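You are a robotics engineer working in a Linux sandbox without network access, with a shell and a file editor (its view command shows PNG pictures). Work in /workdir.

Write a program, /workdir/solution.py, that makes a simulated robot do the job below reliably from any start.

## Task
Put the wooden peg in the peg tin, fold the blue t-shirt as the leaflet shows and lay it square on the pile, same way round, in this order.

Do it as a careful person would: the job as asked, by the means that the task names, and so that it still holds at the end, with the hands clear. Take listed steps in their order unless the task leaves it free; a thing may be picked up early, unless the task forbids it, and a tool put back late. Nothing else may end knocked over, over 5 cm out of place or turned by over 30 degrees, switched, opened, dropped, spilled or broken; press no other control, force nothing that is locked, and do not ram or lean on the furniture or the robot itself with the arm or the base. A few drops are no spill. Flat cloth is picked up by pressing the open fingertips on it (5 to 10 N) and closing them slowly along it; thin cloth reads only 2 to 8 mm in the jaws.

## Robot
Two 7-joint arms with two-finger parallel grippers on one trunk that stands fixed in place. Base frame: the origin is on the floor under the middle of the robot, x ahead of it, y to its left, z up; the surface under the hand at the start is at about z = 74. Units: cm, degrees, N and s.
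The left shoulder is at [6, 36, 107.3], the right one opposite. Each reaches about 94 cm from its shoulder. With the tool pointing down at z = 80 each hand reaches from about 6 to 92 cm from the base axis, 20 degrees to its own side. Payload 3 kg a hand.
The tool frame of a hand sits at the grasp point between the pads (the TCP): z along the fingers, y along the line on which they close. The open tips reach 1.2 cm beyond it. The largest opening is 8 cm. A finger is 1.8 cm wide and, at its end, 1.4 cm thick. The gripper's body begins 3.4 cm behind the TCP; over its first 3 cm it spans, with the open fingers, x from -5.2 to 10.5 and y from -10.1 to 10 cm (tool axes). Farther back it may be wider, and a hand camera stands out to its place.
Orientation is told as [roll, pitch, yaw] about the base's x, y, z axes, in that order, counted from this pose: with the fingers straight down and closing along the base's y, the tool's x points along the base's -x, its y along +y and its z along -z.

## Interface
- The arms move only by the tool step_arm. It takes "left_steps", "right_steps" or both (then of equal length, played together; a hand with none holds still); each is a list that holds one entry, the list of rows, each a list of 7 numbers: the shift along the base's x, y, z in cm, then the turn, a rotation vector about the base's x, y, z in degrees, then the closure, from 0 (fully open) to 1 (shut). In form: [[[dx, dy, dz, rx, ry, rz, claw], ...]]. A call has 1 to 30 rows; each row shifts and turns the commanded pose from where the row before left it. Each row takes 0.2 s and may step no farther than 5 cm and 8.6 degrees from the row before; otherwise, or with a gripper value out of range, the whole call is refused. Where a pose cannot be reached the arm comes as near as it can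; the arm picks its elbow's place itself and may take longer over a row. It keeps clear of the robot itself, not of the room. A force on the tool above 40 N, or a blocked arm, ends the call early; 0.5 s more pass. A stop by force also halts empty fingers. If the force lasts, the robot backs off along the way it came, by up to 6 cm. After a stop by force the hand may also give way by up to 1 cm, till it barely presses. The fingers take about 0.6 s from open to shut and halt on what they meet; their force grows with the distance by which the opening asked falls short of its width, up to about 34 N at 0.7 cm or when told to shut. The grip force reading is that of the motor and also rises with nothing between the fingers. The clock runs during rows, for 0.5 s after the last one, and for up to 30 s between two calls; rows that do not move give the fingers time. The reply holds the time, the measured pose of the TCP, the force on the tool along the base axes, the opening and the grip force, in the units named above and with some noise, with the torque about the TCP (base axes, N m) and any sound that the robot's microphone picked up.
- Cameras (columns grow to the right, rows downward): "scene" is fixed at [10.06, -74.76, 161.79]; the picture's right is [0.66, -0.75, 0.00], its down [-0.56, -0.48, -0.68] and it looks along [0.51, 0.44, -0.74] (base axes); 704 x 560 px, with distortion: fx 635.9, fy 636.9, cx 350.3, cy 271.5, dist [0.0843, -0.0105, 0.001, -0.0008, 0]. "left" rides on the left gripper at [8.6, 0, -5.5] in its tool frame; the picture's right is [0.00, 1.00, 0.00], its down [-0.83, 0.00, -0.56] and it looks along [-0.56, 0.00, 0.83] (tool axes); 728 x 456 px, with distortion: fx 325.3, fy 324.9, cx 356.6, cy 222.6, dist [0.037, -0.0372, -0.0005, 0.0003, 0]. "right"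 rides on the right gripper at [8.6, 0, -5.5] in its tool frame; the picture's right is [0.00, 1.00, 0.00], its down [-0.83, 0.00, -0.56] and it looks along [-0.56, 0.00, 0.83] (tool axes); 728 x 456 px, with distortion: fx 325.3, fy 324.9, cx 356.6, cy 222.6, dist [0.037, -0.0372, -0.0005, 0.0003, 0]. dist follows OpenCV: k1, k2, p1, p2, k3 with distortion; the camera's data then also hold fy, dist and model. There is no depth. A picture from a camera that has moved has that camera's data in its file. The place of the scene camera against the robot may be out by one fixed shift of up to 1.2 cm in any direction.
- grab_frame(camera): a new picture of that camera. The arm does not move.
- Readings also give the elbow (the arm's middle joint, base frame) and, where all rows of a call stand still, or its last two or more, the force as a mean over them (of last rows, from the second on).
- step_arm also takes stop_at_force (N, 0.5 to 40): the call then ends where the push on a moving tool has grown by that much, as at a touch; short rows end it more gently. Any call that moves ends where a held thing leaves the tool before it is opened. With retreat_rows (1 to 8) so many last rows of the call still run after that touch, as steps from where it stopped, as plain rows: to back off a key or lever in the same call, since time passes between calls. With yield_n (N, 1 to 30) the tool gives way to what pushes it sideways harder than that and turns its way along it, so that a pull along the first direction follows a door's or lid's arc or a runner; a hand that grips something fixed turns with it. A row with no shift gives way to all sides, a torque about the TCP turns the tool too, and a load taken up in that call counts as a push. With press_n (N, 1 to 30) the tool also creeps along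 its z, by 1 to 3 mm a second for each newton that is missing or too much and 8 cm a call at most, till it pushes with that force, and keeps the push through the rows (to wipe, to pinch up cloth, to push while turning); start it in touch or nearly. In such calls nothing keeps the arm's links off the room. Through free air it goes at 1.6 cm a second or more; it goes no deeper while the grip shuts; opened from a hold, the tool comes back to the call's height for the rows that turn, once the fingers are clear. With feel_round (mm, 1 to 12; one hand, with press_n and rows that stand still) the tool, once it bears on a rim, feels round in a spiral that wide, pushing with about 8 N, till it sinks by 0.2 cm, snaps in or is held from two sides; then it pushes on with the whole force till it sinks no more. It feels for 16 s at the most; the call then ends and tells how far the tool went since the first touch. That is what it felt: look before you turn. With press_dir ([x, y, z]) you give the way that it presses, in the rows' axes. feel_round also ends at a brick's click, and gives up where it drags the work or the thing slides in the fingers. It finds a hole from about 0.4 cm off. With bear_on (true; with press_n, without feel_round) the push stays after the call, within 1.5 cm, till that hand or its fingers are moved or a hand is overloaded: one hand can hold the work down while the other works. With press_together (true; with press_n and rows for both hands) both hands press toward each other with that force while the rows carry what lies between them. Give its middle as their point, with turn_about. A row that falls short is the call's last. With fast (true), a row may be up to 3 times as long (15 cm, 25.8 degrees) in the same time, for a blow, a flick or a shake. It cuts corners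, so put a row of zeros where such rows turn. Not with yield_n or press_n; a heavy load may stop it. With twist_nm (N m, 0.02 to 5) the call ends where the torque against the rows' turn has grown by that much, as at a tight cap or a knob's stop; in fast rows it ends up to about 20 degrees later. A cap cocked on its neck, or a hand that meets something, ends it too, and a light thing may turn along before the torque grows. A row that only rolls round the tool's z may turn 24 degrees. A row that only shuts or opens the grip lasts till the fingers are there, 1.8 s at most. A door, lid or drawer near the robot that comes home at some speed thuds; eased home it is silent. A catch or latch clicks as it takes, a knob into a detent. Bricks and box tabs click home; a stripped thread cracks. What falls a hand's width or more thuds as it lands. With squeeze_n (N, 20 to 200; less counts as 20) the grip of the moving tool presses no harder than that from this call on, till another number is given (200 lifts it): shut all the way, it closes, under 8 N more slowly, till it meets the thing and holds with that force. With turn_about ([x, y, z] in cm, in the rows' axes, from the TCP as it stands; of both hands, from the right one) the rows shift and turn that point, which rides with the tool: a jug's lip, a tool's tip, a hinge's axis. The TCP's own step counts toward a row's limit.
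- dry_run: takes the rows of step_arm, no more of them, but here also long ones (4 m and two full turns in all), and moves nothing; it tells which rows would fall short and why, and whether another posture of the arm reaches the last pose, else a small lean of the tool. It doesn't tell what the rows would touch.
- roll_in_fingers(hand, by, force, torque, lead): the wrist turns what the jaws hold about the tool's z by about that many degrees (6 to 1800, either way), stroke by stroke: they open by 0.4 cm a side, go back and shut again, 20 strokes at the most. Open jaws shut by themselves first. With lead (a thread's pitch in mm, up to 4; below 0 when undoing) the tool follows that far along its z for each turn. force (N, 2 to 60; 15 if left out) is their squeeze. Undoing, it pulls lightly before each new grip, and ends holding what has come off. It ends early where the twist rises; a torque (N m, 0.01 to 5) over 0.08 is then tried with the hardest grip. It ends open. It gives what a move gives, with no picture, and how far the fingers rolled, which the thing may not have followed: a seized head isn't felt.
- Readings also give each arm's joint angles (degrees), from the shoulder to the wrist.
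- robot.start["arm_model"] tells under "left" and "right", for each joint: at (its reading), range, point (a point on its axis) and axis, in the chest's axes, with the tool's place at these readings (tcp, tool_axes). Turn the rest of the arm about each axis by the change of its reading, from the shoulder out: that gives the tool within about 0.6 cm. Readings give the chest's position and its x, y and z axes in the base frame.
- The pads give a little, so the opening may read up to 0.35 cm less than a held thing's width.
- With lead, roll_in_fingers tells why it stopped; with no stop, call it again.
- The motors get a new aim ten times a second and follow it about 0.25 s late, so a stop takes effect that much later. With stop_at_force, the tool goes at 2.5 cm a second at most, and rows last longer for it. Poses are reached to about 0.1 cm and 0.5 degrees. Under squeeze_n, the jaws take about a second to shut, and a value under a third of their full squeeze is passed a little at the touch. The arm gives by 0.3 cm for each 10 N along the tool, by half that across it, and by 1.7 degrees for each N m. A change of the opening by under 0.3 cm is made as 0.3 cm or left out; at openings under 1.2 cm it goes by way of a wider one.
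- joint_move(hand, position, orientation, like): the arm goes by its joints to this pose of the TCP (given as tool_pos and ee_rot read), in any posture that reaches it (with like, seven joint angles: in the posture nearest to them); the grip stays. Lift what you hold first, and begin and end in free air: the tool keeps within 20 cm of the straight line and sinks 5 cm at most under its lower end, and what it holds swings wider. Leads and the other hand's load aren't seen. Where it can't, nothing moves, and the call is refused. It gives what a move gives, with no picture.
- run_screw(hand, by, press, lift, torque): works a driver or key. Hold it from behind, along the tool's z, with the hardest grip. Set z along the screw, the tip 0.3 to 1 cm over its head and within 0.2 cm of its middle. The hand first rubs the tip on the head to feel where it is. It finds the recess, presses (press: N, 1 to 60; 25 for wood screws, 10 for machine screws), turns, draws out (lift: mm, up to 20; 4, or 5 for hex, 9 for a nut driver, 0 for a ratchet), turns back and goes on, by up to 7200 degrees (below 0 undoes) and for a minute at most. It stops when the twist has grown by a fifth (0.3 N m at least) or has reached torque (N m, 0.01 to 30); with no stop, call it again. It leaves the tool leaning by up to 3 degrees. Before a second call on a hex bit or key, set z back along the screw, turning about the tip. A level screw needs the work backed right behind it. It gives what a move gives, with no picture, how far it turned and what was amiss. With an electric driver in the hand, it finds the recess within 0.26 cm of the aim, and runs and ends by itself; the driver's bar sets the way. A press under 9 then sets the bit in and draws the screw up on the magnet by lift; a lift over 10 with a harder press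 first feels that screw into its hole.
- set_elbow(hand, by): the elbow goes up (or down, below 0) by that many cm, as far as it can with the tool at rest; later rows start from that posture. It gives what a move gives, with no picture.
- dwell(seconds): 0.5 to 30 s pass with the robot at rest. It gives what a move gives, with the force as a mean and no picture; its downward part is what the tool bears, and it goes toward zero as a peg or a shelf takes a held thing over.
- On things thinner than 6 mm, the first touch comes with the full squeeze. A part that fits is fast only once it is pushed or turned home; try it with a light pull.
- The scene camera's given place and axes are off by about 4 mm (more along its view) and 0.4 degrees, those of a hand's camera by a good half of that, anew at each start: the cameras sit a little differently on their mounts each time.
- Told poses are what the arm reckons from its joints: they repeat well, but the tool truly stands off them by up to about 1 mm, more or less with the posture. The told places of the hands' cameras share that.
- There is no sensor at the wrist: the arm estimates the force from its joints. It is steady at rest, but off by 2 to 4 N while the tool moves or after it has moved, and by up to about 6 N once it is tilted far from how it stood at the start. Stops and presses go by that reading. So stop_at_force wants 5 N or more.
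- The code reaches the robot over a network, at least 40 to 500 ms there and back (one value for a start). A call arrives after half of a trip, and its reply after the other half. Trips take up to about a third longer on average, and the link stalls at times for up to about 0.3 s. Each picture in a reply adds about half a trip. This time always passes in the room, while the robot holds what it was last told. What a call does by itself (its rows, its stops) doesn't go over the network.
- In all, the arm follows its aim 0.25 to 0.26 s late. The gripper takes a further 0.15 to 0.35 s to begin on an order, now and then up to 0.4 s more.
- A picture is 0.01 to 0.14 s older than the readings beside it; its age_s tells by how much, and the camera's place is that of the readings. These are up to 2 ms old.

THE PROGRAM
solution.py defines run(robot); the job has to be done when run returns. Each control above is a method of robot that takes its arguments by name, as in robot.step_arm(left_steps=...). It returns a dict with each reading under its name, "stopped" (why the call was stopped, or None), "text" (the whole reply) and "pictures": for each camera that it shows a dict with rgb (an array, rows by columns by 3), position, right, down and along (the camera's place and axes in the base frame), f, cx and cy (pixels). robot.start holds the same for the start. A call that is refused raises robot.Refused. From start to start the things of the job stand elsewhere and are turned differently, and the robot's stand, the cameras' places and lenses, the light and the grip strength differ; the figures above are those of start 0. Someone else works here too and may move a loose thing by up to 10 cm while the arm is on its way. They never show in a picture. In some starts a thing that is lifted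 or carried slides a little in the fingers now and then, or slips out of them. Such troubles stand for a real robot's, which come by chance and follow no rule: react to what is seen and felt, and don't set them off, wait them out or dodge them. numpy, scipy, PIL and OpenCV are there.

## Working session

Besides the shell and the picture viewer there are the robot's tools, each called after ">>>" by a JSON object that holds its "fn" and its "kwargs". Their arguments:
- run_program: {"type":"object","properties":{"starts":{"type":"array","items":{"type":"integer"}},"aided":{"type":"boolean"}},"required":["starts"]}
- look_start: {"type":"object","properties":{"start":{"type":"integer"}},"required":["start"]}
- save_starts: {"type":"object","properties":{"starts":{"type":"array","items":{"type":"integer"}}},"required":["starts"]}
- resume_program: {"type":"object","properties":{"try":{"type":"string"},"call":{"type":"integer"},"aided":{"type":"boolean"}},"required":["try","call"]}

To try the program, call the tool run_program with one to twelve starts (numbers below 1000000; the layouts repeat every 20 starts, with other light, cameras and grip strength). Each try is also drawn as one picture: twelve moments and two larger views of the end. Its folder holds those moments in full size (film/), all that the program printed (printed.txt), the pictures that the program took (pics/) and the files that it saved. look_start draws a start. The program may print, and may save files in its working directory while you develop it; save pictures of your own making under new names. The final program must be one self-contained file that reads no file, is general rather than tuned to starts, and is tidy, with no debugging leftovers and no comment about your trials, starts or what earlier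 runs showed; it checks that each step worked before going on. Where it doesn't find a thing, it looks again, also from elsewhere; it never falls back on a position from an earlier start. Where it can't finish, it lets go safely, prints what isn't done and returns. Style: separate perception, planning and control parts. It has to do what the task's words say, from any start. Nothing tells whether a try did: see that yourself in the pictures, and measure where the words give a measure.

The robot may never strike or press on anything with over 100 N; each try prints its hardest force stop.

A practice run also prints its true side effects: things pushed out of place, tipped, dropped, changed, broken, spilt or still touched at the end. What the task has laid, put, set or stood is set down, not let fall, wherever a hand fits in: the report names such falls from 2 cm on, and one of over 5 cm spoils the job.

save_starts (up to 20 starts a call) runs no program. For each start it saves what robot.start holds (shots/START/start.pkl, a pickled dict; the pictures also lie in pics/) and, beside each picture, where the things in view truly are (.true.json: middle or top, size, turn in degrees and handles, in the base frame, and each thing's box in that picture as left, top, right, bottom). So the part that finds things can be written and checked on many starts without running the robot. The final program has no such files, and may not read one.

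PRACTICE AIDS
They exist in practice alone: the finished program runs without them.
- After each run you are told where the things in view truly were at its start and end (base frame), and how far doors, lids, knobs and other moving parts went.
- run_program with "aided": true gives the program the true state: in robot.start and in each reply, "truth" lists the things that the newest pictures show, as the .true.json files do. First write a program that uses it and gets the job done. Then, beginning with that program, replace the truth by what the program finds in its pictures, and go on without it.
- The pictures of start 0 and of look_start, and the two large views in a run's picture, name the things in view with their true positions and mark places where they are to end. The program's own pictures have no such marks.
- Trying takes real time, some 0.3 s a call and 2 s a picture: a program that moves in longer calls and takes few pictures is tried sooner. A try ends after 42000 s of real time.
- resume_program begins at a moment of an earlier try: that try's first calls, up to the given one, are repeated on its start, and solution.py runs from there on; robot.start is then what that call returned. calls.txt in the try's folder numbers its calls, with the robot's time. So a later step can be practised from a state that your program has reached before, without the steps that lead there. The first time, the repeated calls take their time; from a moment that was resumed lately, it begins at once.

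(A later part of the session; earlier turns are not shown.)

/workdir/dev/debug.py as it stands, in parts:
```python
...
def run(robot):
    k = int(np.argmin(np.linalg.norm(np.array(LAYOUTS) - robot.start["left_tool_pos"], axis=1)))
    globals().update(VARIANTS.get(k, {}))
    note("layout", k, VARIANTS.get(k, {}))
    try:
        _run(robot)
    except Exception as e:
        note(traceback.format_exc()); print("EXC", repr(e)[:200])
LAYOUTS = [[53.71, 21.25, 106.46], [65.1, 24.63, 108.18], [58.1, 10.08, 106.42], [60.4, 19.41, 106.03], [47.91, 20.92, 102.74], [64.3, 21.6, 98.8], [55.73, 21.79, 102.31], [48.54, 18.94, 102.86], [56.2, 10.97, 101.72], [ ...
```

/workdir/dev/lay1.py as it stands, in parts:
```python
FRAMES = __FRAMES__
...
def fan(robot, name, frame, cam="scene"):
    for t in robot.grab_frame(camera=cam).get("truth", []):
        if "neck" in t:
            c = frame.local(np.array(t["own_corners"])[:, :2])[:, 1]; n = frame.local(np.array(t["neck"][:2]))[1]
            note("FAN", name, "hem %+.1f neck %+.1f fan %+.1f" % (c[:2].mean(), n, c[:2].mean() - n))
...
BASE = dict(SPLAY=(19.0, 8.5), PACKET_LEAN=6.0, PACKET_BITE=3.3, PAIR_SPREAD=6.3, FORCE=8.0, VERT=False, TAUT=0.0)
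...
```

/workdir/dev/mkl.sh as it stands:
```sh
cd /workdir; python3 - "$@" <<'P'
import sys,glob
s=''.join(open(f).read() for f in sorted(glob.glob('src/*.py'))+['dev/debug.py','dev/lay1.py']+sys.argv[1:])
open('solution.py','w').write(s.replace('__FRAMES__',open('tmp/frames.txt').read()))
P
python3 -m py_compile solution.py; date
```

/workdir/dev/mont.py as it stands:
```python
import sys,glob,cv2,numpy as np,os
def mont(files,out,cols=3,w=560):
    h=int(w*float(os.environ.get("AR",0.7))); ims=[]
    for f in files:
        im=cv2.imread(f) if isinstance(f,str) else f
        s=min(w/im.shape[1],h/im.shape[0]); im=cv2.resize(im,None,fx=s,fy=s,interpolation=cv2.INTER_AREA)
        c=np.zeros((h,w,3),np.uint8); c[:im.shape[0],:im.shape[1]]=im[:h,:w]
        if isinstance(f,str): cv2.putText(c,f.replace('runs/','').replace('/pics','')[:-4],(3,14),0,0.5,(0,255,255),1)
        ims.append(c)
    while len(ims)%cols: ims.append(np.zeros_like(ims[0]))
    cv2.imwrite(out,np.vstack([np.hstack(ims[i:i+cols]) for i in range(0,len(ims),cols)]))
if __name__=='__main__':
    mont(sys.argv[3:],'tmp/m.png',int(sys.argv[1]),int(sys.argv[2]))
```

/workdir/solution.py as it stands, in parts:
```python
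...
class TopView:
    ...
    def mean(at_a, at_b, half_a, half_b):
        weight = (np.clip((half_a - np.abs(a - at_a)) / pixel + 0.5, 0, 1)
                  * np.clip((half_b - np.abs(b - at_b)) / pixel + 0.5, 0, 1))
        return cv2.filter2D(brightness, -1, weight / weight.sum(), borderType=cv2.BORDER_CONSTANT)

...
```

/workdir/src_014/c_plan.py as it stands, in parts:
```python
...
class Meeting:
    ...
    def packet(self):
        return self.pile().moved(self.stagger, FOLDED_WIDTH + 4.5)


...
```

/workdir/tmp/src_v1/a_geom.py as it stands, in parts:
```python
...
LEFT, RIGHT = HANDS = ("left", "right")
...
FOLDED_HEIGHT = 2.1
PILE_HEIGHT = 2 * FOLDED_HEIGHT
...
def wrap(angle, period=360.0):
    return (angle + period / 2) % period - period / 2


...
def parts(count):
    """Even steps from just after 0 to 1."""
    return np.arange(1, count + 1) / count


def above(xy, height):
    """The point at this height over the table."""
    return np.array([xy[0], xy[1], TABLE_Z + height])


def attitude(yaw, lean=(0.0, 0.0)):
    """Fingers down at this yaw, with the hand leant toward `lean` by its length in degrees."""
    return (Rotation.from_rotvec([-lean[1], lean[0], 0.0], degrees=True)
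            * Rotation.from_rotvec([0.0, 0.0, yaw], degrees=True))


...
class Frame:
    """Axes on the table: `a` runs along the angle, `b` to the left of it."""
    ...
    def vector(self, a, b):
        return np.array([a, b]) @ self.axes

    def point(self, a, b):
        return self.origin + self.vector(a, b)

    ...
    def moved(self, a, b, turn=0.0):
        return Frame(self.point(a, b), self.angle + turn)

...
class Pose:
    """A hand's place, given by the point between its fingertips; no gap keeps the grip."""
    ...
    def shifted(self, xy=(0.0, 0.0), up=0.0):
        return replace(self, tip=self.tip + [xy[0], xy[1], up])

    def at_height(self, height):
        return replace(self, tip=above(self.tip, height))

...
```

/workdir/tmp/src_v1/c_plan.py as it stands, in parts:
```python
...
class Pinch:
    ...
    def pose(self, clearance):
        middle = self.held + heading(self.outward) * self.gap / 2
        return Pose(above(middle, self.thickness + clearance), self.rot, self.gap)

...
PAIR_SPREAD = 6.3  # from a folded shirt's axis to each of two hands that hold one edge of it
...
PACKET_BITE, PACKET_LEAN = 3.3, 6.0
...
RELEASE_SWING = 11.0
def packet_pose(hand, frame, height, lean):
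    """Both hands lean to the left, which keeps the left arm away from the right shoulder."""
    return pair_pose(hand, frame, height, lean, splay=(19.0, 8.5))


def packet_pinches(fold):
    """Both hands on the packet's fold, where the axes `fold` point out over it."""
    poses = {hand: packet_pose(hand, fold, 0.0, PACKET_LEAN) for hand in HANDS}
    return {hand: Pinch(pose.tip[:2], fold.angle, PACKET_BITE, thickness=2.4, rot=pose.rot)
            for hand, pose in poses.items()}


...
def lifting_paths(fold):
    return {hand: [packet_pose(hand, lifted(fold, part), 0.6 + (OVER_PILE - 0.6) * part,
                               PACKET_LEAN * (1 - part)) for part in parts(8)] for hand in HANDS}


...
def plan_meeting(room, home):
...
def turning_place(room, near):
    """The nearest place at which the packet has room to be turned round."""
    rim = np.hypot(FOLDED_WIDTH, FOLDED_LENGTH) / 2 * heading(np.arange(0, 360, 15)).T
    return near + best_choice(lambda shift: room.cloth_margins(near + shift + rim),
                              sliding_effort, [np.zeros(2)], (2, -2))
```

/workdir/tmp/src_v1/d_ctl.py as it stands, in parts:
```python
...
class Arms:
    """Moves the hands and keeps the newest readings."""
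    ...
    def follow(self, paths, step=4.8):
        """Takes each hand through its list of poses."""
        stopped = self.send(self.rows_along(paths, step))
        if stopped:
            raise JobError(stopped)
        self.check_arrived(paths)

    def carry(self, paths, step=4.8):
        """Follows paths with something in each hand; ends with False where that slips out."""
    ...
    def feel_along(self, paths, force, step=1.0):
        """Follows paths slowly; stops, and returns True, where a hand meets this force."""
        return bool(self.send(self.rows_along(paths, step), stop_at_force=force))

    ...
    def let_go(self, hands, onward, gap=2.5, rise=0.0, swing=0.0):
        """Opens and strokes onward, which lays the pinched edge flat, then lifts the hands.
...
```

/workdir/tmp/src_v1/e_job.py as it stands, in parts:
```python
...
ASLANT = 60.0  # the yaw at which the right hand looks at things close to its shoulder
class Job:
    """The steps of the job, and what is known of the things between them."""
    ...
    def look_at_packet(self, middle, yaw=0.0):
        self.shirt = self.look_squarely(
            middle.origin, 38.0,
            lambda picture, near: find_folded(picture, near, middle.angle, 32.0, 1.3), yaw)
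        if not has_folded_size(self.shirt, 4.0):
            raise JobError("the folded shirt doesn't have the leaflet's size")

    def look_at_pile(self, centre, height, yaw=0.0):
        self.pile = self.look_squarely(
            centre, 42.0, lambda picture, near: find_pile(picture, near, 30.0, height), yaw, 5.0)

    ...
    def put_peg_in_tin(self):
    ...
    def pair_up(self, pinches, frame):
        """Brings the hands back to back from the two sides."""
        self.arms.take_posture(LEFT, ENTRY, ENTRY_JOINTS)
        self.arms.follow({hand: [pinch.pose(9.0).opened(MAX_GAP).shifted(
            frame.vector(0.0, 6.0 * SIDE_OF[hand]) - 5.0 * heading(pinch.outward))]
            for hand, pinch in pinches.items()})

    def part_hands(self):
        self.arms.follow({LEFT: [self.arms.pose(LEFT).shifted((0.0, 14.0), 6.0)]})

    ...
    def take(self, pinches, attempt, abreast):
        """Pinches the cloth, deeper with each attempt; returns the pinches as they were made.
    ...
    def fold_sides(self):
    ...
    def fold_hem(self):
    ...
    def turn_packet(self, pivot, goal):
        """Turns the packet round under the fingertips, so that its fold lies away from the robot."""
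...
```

```bash
cd /workdir; tail -5 runs/028_start2615/calls.txt; cat > tmp/v.py <<'EOF'
def state(job, robot, name, pile):
    job.look_at_pile(pile.origin, PILE_HEIGHT + FOLDED_HEIGHT, ASLANT); fan(robot, name, pile, RIGHT)
snap = lambda *a: None
def lay_test(robot):
    job = Job(Arms(robot)); arms = job.arms
    pile = Frame(np.array(FRAMES[2615][2]), FRAMES[2615][3])
    for name, a, b, h in (("light", 5.5, 4.5, 6.2), ("mid", 5.5, 4.5, 5.5), ("collar", 9.3, 3.0, 4.7)):
        p = Pose(above(pile.point(a, b), h), attitude(pile.angle), 1.0)
        arms.follow({RIGHT: [p.at_height(13), p.at_height(8.5)]})
        arms.feel_along({RIGHT: [p]}, 6.0)
        arms.follow({RIGHT: [arms.pose(RIGHT).shifted(pile.vector(0, 1.5))]}, step=0.3)
        arms.follow({RIGHT: [arms.pose(RIGHT).shifted(up=u) for u in (1.5, 8)]})
        state(job, robot, name, pile)
EOF
sh dev/mkl.sh tmp/v.py
```

```text
102 205.5 s step_arm
103 208.6 s step_arm
104 208.7 s grab_frame
105 208.8 s grab_frame
106 208.9 s grab_frame
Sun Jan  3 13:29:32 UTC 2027
```

>>> {"fn": "resume_program", "kwargs": {"try": "028_start2615", "call": 103, "aided": true}}

```text
start 2615: the program ran to its end; ended at 236 s after 21 calls; force stops 0; side effects: sr pile was pushed out of place; picture: runs/033_start2615/film.png
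truly, at the start (base frame, cm): wooden peg middle [33.9, 16.9, 74.8], turned 93.0 degrees; peg tin middle [42.7, 26.7, 76.5], turned 179.0 degrees; blue t-shirt middle [50.1, -19.5, 74.2], its own corners (two of the hem, then the upper outer ends) [[28.2, -37.7, 74.2], [25.8, -4.5, 74.2], [59.8, 6.5, 74.3], [63.3, -43.8, 74.3]], the middle of its top edge [70.3, -18.0, 74.2], 100% lying open
truly, at the end (base frame, cm): wooden peg middle [42.7, 26.9, 77.3], turned -9.0 degrees; peg tin middle [42.9, 26.9, 76.5], turned 179.0 degrees; blue t-shirt middle [50.8, -31.0, 79.4], its own corners (two of the hem, then the upper outer ends) [[59.4, -23.3, 78.6], [62.0, -33.6, 78.7], [52.6, -23.5, 79.8], [54.4, -37.2, 79.3]], the middle of its top edge [62.2, -29.1, 78.2], 27% lying open; folded blue t-shirt middle [50.9, -31.3, 77.1], turned -82.0 degrees; folded blue t-shirt middle [52.0, -30.8, 75.0], turned -82.0 degrees
```

```bash
cd /workdir; grep -v "look/follow" runs/033*/log.txt | sed 's/ q\[[^]]*\]//g' | cut -c1-220; AR=1 python3 dev/mont.py 4 380 runs/028*/o01_laid.jpg runs/033*/o0*.jpg
```

```text
t=210.8 lay_test/follow/<lambda> | r [55.4, -26.3, 82.5] [0, 0, 10] F[1, -1, 0] gap 1.00 gf 0
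t=212.3 lay_test/feel_along/<lambda> | r [55.4, -26.3, 80.3] [0, 0, 10] F[2, 0, 0] gap 1.00 gf 0
t=214.1 lay_test/follow/<lambda> | r [55.2, -24.8, 80.2] [0, 0, 10] F[1, 0, 0] gap 1.00 gf 0
t=215.2 lay_test/follow/<lambda> | r [55.2, -24.8, 88.2] [0, 0, 10] F[0, 1, -1] gap 1.00 gf 0
   truth {'centre': [50.7, -31.9, 79.4], 'top_z': 81.4, 'own_corners': [[59.9, -25.5, 78.6], [61.7, -34.7, 78.8], [53.1, -24.8, 79.9], [53.6, -38.6, 79.5]], 'neck': [62.2, -31.7, 78.3]}
   truth {'centre': [50.9, -31.3, 77.1], 'yaw': -82.0}
   truth {'centre': [52.0, -30.8, 75.0], 'yaw': -82.0}
SHOW laid [ 40.63 -33.8 ] ang 9.2 len 22.38 left 7.96..10.42 right -8.03..-10.34 ext 10.2 9.8 a0 -0.0 hemang 0.3
FAN light hem -0.1 neck -1.9 fan +1.8
t=219.8 lay_test/follow/<lambda> | r [55.5, -26.4, 82.5] [0, 0, 10] F[0, 0, 0] gap 1.03 gf 0
t=221.6 lay_test/feel_along/<lambda> | r [55.4, -26.3, 79.5] [0, 0, 10] F[1, -1, 2] gap 1.03 gf 0
t=223.5 lay_test/follow/<lambda> | r [55.2, -24.8, 79.5] [0, 0, 10] F[0, -2, 2] gap 1.03 gf 0
t=224.6 lay_test/follow/<lambda> | r [55.1, -24.9, 87.4] [0, 0, 10] F[0, 0, 0] gap 1.03 gf 0
   truth {'centre': [50.7, -31.5, 79.4], 'top_z': 81.5, 'own_corners': [[59.7, -24.6, 78.6], [61.8, -34.5, 78.7], [52.9, -24.1, 79.8], [53.9, -38.0, 79.3]], 'neck': [62.1, -30.5, 78.2]}
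   truth {'centre': [50.9, -31.3, 77.1], 'yaw': -82.0}
   truth {'centre': [52.0, -30.8, 75.0], 'yaw': -82.0}
SHOW laid [ 40.66 -33.84] ang 11.9 len 22.66 left 7.90..9.97 right -7.92..-9.99 ext 10.0 9.6 a0 -0.0 hemang 2.6
FAN mid hem +0.4 neck -0.7 fan +1.2
t=229.0 lay_test/follow/<lambda> | r [59.5, -27.2, 82.6] [0, 0, 9] F[0, 1, 0] gap 0.97 gf 0
t=231.1 lay_test/feel_along/<lambda> | r [59.4, -27.2, 78.8] [0, 0, 9] F[1, 0, 4] gap 0.97 gf 0
t=232.9 lay_test/follow/<lambda> | r [59.2, -25.8, 78.8] [0, 0, 9] F[1, -2, 3] gap 0.95 gf 0
t=234.1 lay_test/follow/<lambda> | r [59.1, -25.7, 86.6] [0, 0, 10] F[0, 0, -1] gap 0.97 gf 0
   truth {'centre': [50.8, -31.0, 79.4], 'top_z': 81.5, 'own_corners': [[59.4, -23.3, 78.6], [62.0, -33.6, 78.7], [52.6, -23.5, 79.8], [54.4, -37.2, 79.3]], 'neck': [62.2, -29.1, 78.2]}
   truth {'centre': [50.9, -31.3, 77.1], 'yaw': -82.0}
   truth {'centre': [52.0, -30.8, 75.0], 'yaw': -82.0}
SHOW laid [ 40.64 -33.92] ang 14.9 len 22.92 left 7.94..10.13 right -7.84..-10.16 ext 10.1 9.7 a0 -0.0 hemang 5.3
FAN collar hem +1.5 neck +0.6 fan +0.9
```

View /workdir/tmp/m.png

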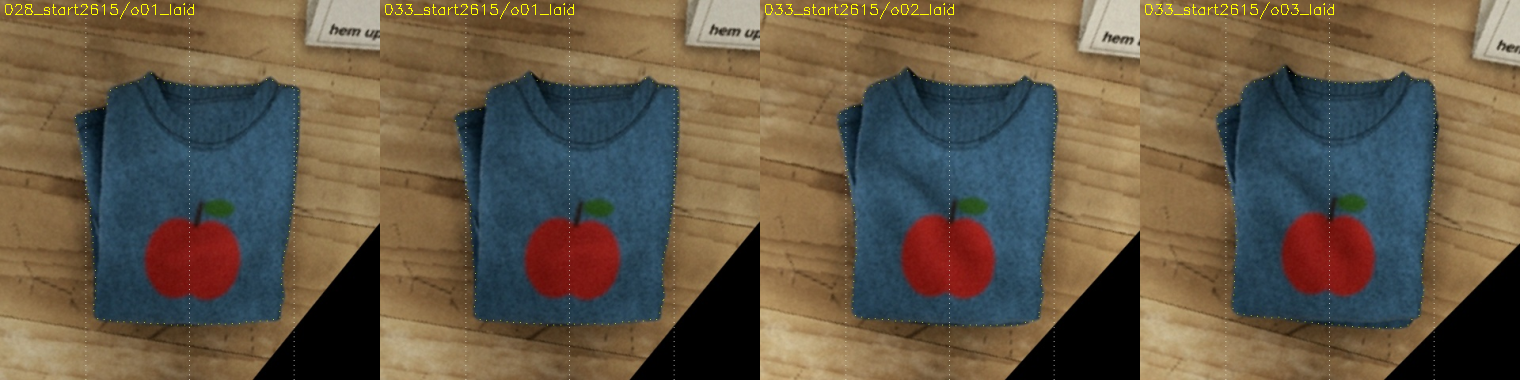

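```bash
cd /workdir; sed -i 's|^CREASE = .*|CREASE = {LEFT: FOLDED_WIDTH / 2 - 0.6, RIGHT: FOLDED_WIDTH / 2 + 1.2}|' src/c_plan.py; grep -n "^CREASE" src/c_plan.py
cat > tmp/v.py <<'EOF'
snap = lambda *a: None
TRIALS = [("base", {}), ("lean14", dict(PACKET_LEAN=14.0)), ("f14", dict(FORCE=14.0)), ("bite4.6", dict(PACKET_BITE=4.6)),
          ("f4", dict(FORCE=4.0)), ("spread7.2", dict(PAIR_SPREAD=7.2)), ("lean0", dict(PACKET_LEAN=-1.0))]
def lay_test(robot):
    k = int(np.argmin(np.linalg.norm(np.array(LAYOUTS) - robot.start["left_tool_pos"], axis=1)))
    job = Job(Arms(robot)); arms = job.arms
    job.put_peg_in_tin(); job.fold_sides(); job.fold_hem()
    meeting = plan_meeting(job.room, job.pile.middle)
    job.turn_packet(turning_place(job.room, meeting.packet.origin), meeting.packet)
    job.look_at_packet(meeting.packet.moved(0.0, 0.0, 180.0), ASLANT)
    for i in range(len(TRIALS)):
        name, v = TRIALS[(k + i * (1 + k % 3)) % len(TRIALS)]
        globals().update(BASE); globals().update(v)
        fold = Frame(job.shirt.frame.origin, wrap(job.shirt.frame.angle + 180.0))
        fan(robot, name + " table", fold, RIGHT)
        job.pair_up(packet_pinches(fold), fold)
        pinches = job.take(packet_pinches(fold), 0, abreast=True)
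        if pinches:
            arms.carry(lifting_paths(fold)); robot.dwell(seconds=0.6); fan(robot, name + " hang", fold, RIGHT)
            if i == len(TRIALS) - 1: return
            back = meeting.packet.moved(11.0, 0.0)
            way = [(-21.0, 23.0, 12.0)] + [(-21.0 + (21.0 - PACKET_BITE - 0.8) * p, 22.0 - 20.3 * p, 12.0 * (1 - p ** 3)) for p in parts(11)]
            arms.carry({h: [packet_pose(h, back.moved(a, 0.0), z, l) for a, z, l in way] for h in HANDS})
            arms.let_go(HANDS, back.vector(4.0, 0.0), gap=3.5, rise=0.7, swing=RELEASE_SWING)
        job.part_hands()
        job.look_at_packet(meeting.packet.moved(0.0, 0.0, 180.0), ASLANT)
EOF
sh dev/mkl.sh tmp/v.py
```

```text
203:CREASE = {LEFT: FOLDED_WIDTH / 2 - 0.6, RIGHT: FOLDED_WIDTH / 2 + 1.2}
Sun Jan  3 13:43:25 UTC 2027
```

>>> {"fn": "run_program", "kwargs": {"starts": [2615,321,563,2738,2859,926,200,684,1047,805,1168,1289], "aided": true}}

```text
start 2615: the program ran to its end; ended at 358 s after 202 calls; force stops 0; side effects: sr tee is still touched; picture: runs/034_start2615/film.png
truly, at the start (base frame, cm): wooden peg middle [33.9, 16.9, 74.8], turned 93.0 degrees; peg tin middle [42.7, 26.7, 76.5], turned 179.0 degrees; blue t-shirt middle [50.1, -19.5, 74.2], its own corners (two of the hem, then the upper outer ends) [[28.2, -37.7, 74.2], [25.8, -4.5, 74.2], [59.8, 6.5, 74.3], [63.3, -43.8, 74.3]], the middle of its top edge [70.3, -18.0, 74.2], 100% lying open
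truly, at the end (base frame, cm): peg tin middle [42.9, 26.9, 76.5], turned 179.0 degrees; blue t-shirt middle [46.1, -10.2, 91.9], its own corners (two of the hem, then the upper outer ends) [[43.9, -5.7, 82.1], [46.2, -14.0, 82.8], [46.7, -7.5, 85.7], [47.7, -11.7, 84.9]], the middle of its top edge [49.0, -9.4, 80.9], 10% lying open

start 321: the program ran to its end; ended at 421 s after 211 calls; force stops 0; side effects: sr tee is still touched; picture: runs/034_start321/film.png
truly, at the start (base frame, cm): wooden peg middle [31.2, 8.4, 74.8], turned -30.0 degrees; peg tin middle [68.1, 12.4, 76.5], turned 160.0 degrees; blue t-shirt middle [46.6, -19.9, 74.2], its own corners (two of the hem, then the upper outer ends) [[24.5, -38.0, 74.2], [22.5, -4.8, 74.2], [56.5, 5.9, 74.3], [59.6, -44.4, 74.3]], the middle of its top edge [66.9, -18.7, 74.2], 100% lying open
truly, at the end (base frame, cm): wooden peg middle [68.2, 12.4, 77.3], turned -20.0 degrees; peg tin middle [68.1, 12.4, 76.5], turned 160.0 degrees; blue t-shirt middle [34.7, -21.2, 91.9], its own corners (two of the hem, then the upper outer ends) [[32.9, -17.3, 82.8], [34.7, -30.4, 82.5], [36.6, -20.4, 85.8], [34.2, -25.4, 88.0]], the middle of its top edge [36.4, -18.8, 80.4], 10% lying open

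start 563: the program ran to its end; ended at 373 s after 211 calls; force stops 0; side effects: sr tee is still touched; picture: runs/034_start563/film.png
truly, at the start (base frame, cm): wooden peg middle [43.9, 12.0, 74.8], turned 90.0 degrees; peg tin middle [54.6, 20.2, 76.5], turned -119.0 degrees; blue t-shirt middle [48.0, -20.4, 74.2], its own corners (two of the hem, then the upper outer ends) [[25.0, -37.3, 74.2], [24.7, -4.0, 74.2], [59.2, 5.0, 74.3], [59.8, -45.5, 74.3]], the middle of its top edge [68.3, -20.2, 74.2], 100% lying open; folded blue t-shirt middle [48.4, -61.3, 77.1], turned -76.0 degrees; folded blue t-shirt middle [49.4, -60.0, 75.0], turned -78.0 degrees
truly, at the end (base frame, cm): wooden peg middle [54.5, 20.2, 77.3], turned -17.0 degrees; peg tin middle [54.6, 20.2, 76.5], turned -119.0 degrees; blue t-shirt middle [34.8, -21.7, 92.6], its own corners (two of the hem, then the upper outer ends) [[32.8, -16.9, 83.6], [33.2, -27.9, 83.5], [35.1, -16.8, 87.1], [35.1, -27.6, 86.4]], the middle of its top edge [37.2, -23.1, 81.0], 8% lying open; folded blue t-shirt middle [48.4, -61.3, 77.1], turned -76.0 degrees; folded blue t-shirt middle [49.4, -60.0, 75.0], turned -78.0 degrees

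start 2738: the program ran to its end; ended at 431 s after 212 calls; force stops 1, the hardest at 40 N; side effects: sr tee is still touched; picture: runs/034_start2738/film.png
truly, at the start (base frame, cm): wooden peg middle [30.7, 26.1, 74.8], turned 29.0 degrees; peg tin middle [52.2, 19.8, 76.5], turned 130.0 degrees; blue t-shirt middle [49.4, -16.1, 74.2], its own corners (two of the hem, then the upper outer ends) [[27.0, -33.7, 74.2], [25.6, -0.4, 74.2], [59.8, 9.6, 74.3], [62.0, -40.8, 74.3]], the middle of its top edge [69.7, -15.2, 74.2], 100% lying open; t-shirt leaflet middle [78.7, -56.1, 87.3], turned -90.0 degrees
truly, at the end (base frame, cm): wooden peg middle [52.2, 20.0, 77.3], turned -16.0 degrees; peg tin middle [52.3, 20.0, 76.5], turned 130.0 degrees; blue t-shirt middle [36.4, -19.1, 90.1], its own corners (two of the hem, then the upper outer ends) [[34.5, -13.0, 82.5], [36.0, -28.8, 81.2], [35.7, -18.1, 81.4], [38.3, -22.8, 84.4]], the middle of its top edge [37.4, -18.3, 78.4], 9% lying open; folded blue t-shirt middle [42.4, -52.8, 77.1], turned -101.0 degrees; folded blue t-shirt middle [43.4, -53.0, 75.0], turned -104.0 degrees

start 2859: the program ran to its end; ended at 408 s after 220 calls; force stops 0; side effects: sr tee is still touched; picture: runs/034_start2859/film.png
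truly, at the start (base frame, cm): wooden peg middle [44.0, -0.4, 74.8], turned -68.0 degrees; peg tin middle [33.9, 17.1, 76.5], turned -100.0 degrees; blue t-shirt middle [48.2, -24.3, 74.2], its own corners (two of the hem, then the upper outer ends) [[26.2, -42.5, 74.2], [24.0, -9.3, 74.2], [58.0, 1.6, 74.3], [61.4, -48.8, 74.3]], the middle of its top edge [68.5, -23.0, 74.2], 100% lying open
truly, at the end (base frame, cm): wooden peg middle [33.8, 17.2, 77.4], turned 145.0 degrees; peg tin middle [34.0, 17.3, 76.5], turned -100.0 degrees; blue t-shirt middle [33.3, -21.5, 90.0], its own corners (two of the hem, then the upper outer ends) [[31.2, -14.0, 81.9], [30.8, -29.6, 81.9], [33.9, -17.7, 84.1], [34.0, -26.3, 82.4]], the middle of its top edge [35.6, -23.7, 78.0], 9% lying open

start 926: the program ran to its end; ended at 379 s after 211 calls; force stops 0; side effects: sr tee is still touched; picture: runs/034_start926/film.png
truly, at the start (base frame, cm): wooden peg middle [36.1, 10.7, 74.8], turned -107.0 degrees; peg tin middle [53.6, 19.1, 76.5], turned -21.0 degrees; blue t-shirt middle [49.2, -14.4, 74.2], its own corners (two of the hem, then the upper outer ends) [[28.5, -34.0, 74.2], [24.1, -1.0, 74.2], [57.2, 12.1, 74.3], [63.9, -37.9, 74.3]], the middle of its top edge [69.3, -11.7, 74.2], 100% lying open; folded blue t-shirt middle [45.1, -65.3, 77.1], turned -75.0 degrees; folded blue t-shirt middle [46.1, -64.1, 75.0], turned -78.0 degrees
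truly, at the end (base frame, cm): wooden peg middle [53.5, 18.8, 77.6], turned 162.0 degrees; peg tin middle [53.9, 19.6, 76.5], turned -21.0 degrees; blue t-shirt middle [34.3, -19.4, 90.8], its own corners (two of the hem, then the upper outer ends) [[29.3, -8.8, 82.1], [35.2, -29.1, 82.3], [33.3, -14.2, 85.0], [35.2, -21.8, 83.7]], the middle of its top edge [35.5, -17.2, 79.8], 11% lying open

start 200: the program ran to its end; ended at 334 s after 202 calls; force stops 0; side effects: sr tee is still touched; picture: runs/034_start200/film.png
truly, at the start (base frame, cm): wooden peg middle [58.9, 17.7, 74.8], turned 1.0 degrees; peg tin middle [49.2, 19.0, 76.5], turned 58.0 degrees; blue t-shirt middle [55.1, -14.4, 74.2], its own corners (two of the hem, then the upper outer ends) [[33.2, -32.7, 74.2], [30.8, 0.5, 74.2], [64.8, 11.6, 74.3], [68.4, -38.8, 74.3]], the middle of its top edge [75.3, -13.0, 74.2], 100% lying open; folded blue t-shirt middle [48.3, -51.1, 77.1], turned -99.0 degrees; folded blue t-shirt middle [49.2, -51.4, 75.0], turned -101.0 degrees
truly, at the end (base frame, cm): wooden peg middle [49.3, 19.1, 77.3], turned -20.0 degrees; peg tin middle [49.2, 19.1, 76.5], turned 58.0 degrees; blue t-shirt middle [40.2, -15.1, 92.2], its own corners (two of the hem, then the upper outer ends) [[35.7, -12.2, 83.6], [39.5, -24.0, 81.5], [39.3, -9.7, 85.0], [40.3, -19.3, 88.3]], the middle of its top edge [41.4, -12.6, 81.4], 10% lying open; folded blue t-shirt middle [48.3, -51.1, 77.1], turned -99.0 degrees; folded blue t-shirt middle [49.2, -51.4, 75.0], turned -101.0 degrees

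start 684: the program ran to its end; ended at 450 s after 220 calls; force stops 0; side effects: sr tee is still touched; picture: runs/034_start684/film.png
truly, at the start (base frame, cm): wooden peg middle [31.1, 19.8, 74.8], turned 63.0 degrees; peg tin middle [41.5, 8.0, 76.5], turned 134.0 degrees; blue t-shirt middle [48.1, -18.1, 74.2], its own corners (two of the hem, then the upper outer ends) [[26.4, -36.6, 74.2], [23.7, -3.4, 74.2], [57.5, 7.9, 74.3], [61.6, -42.4, 74.3]], the middle of its top edge [68.3, -16.5, 74.2], 100% lying open
truly, at the end (base frame, cm): peg tin middle [41.6, 8.1, 76.5], turned 134.0 degrees; blue t-shirt middle [35.5, -18.4, 91.9], its own corners (two of the hem, then the upper outer ends) [[32.0, -12.3, 83.9], [33.1, -26.2, 83.0], [35.8, -14.8, 85.4], [35.8, -22.6, 87.3]], the middle of its top edge [37.1, -18.7, 80.0], 10% lying open; folded blue t-shirt middle [40.0, -60.0, 77.1], turned -107.0 degrees; folded blue t-shirt middle [40.9, -59.8, 75.0], turned -110.0 degrees

start 1047: the program ran to its end; ended at 394 s after 220 calls; force stops 0; side effects: sr tee is still touched; picture: runs/034_start1047/film.png
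truly, at the start (base frame, cm): wooden peg middle [40.4, 10.1, 74.8], turned 101.0 degrees; peg tin middle [65.8, 18.1, 76.5], turned -130.0 degrees; blue t-shirt middle [47.9, -24.4, 74.2], its own corners (two of the hem, then the upper outer ends) [[26.7, -43.5, 74.2], [23.1, -10.4, 74.2], [56.6, 1.9, 74.3], [62.1, -48.3, 74.3]], the middle of its top edge [68.1, -22.2, 74.2], 100% lying open; folded blue t-shirt middle [53.2, -62.9, 77.1], turned -82.0 degrees; folded blue t-shirt middle [54.3, -61.9, 75.0], turned -85.0 degrees
truly, at the end (base frame, cm): wooden peg middle [65.9, 18.2, 77.3], turned -18.0 degrees; peg tin middle [65.8, 18.2, 76.5], turned -130.0 degrees; blue t-shirt middle [37.4, -20.1, 90.8], its own corners (two of the hem, then the upper outer ends) [[34.7, -15.0, 82.2], [36.7, -26.6, 82.4], [38.5, -16.7, 85.9], [37.6, -24.7, 85.1]], the middle of its top edge [38.5, -20.5, 78.5], 9% lying open

start 805: the program ran to its end; ended at 392 s after 211 calls; force stops 0; side effects: sr tee is still touched; picture: runs/034_start805/film.png
truly, at the start (base frame, cm): wooden peg middle [41.2, 13.2, 74.8], turned -68.0 degrees; peg tin middle [59.4, 16.8, 76.5], turned 139.0 degrees; blue t-shirt middle [57.3, -21.4, 74.2], its own corners (two of the hem, then the upper outer ends) [[35.2, -39.4, 74.2], [33.2, -6.2, 74.2], [67.2, 4.5, 74.3], [70.4, -45.8, 74.3]], the middle of its top edge [77.5, -20.1, 74.2], 100% lying open
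truly, at the end (base frame, cm): wooden peg middle [59.4, 16.7, 77.4], turned 159.0 degrees; peg tin middle [59.4, 16.9, 76.5], turned 139.0 degrees; blue t-shirt middle [41.3, -14.8, 91.0], its own corners (two of the hem, then the upper outer ends) [[39.0, -7.7, 84.1], [40.3, -21.6, 82.2], [40.8, -12.3, 84.5], [42.1, -16.0, 83.1]], the middle of its top edge [45.6, -17.7, 79.7], 11% lying open

start 1168: the program ran to its end; ended at 351 s after 211 calls; force stops 0; side effects: sr tee is still touched; picture: runs/034_start1168/film.png
truly, at the start (base frame, cm): wooden peg middle [33.5, 1.8, 74.8], turned 20.0 degrees; peg tin middle [68.3, 11.5, 76.5], turned -154.0 degrees; blue t-shirt middle [52.1, -24.7, 74.2], its own corners (two of the hem, then the upper outer ends) [[29.8, -42.3, 74.2], [28.2, -9.1, 74.2], [62.4, 1.1, 74.3], [64.7, -49.3, 74.3]], the middle of its top edge [72.4, -23.7, 74.2], 100% lying open; folded blue t-shirt middle [47.4, -64.2, 77.1], turned -69.0 degrees; folded blue t-shirt middle [48.3, -63.3, 75.0], turned -72.0 degrees
truly, at the end (base frame, cm): wooden peg middle [68.0, 11.5, 77.3], turned -16.0 degrees; peg tin middle [68.3, 11.5, 76.5], turned -154.0 degrees; blue t-shirt middle [37.3, -20.9, 91.8], its own corners (two of the hem, then the upper outer ends) [[35.1, -16.6, 83.5], [36.8, -29.6, 83.2], [38.1, -14.8, 86.8], [37.9, -23.3, 86.0]], the middle of its top edge [39.6, -20.0, 79.9], 9% lying open; folded blue t-shirt middle [47.4, -64.2, 77.1], turned -69.0 degrees

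start 1289: the program ran to its end; ended at 376 s after 214 calls; force stops 0; side effects: none; picture: runs/034_start1289/film.png
truly, at the start (base frame, cm): wooden peg middle [36.3, -3.6, 74.8], turned -163.0 degrees; peg tin middle [64.4, 6.1, 76.5], turned 36.0 degrees; blue t-shirt middle [54.1, -30.9, 74.2], its own corners (two of the hem, then the upper outer ends) [[32.8, -49.9, 74.2], [29.4, -16.7, 74.2], [62.9, -4.6, 74.3], [68.1, -54.8, 74.3]], the middle of its top edge [74.3, -28.8, 74.2], 100% lying open; folded blue t-shirt middle [45.5, -68.8, 77.1], turned -121.0 degrees; folded blue t-shirt middle [46.4, -68.5, 75.0], turned -124.0 degrees
truly, at the end (base frame, cm): wooden peg middle [64.4, 6.0, 77.4], turned 156.0 degrees; peg tin middle [64.5, 6.2, 76.5], turned 36.0 degrees; blue t-shirt middle [43.0, -14.6, 75.4], its own corners (two of the hem, then the upper outer ends) [[30.3, -7.8, 76.5], [38.8, -25.0, 75.3], [41.4, -14.4, 74.8], [30.1, -13.6, 74.5]], the middle of its top edge [33.2, -19.2, 74.6], 31% lying open
```

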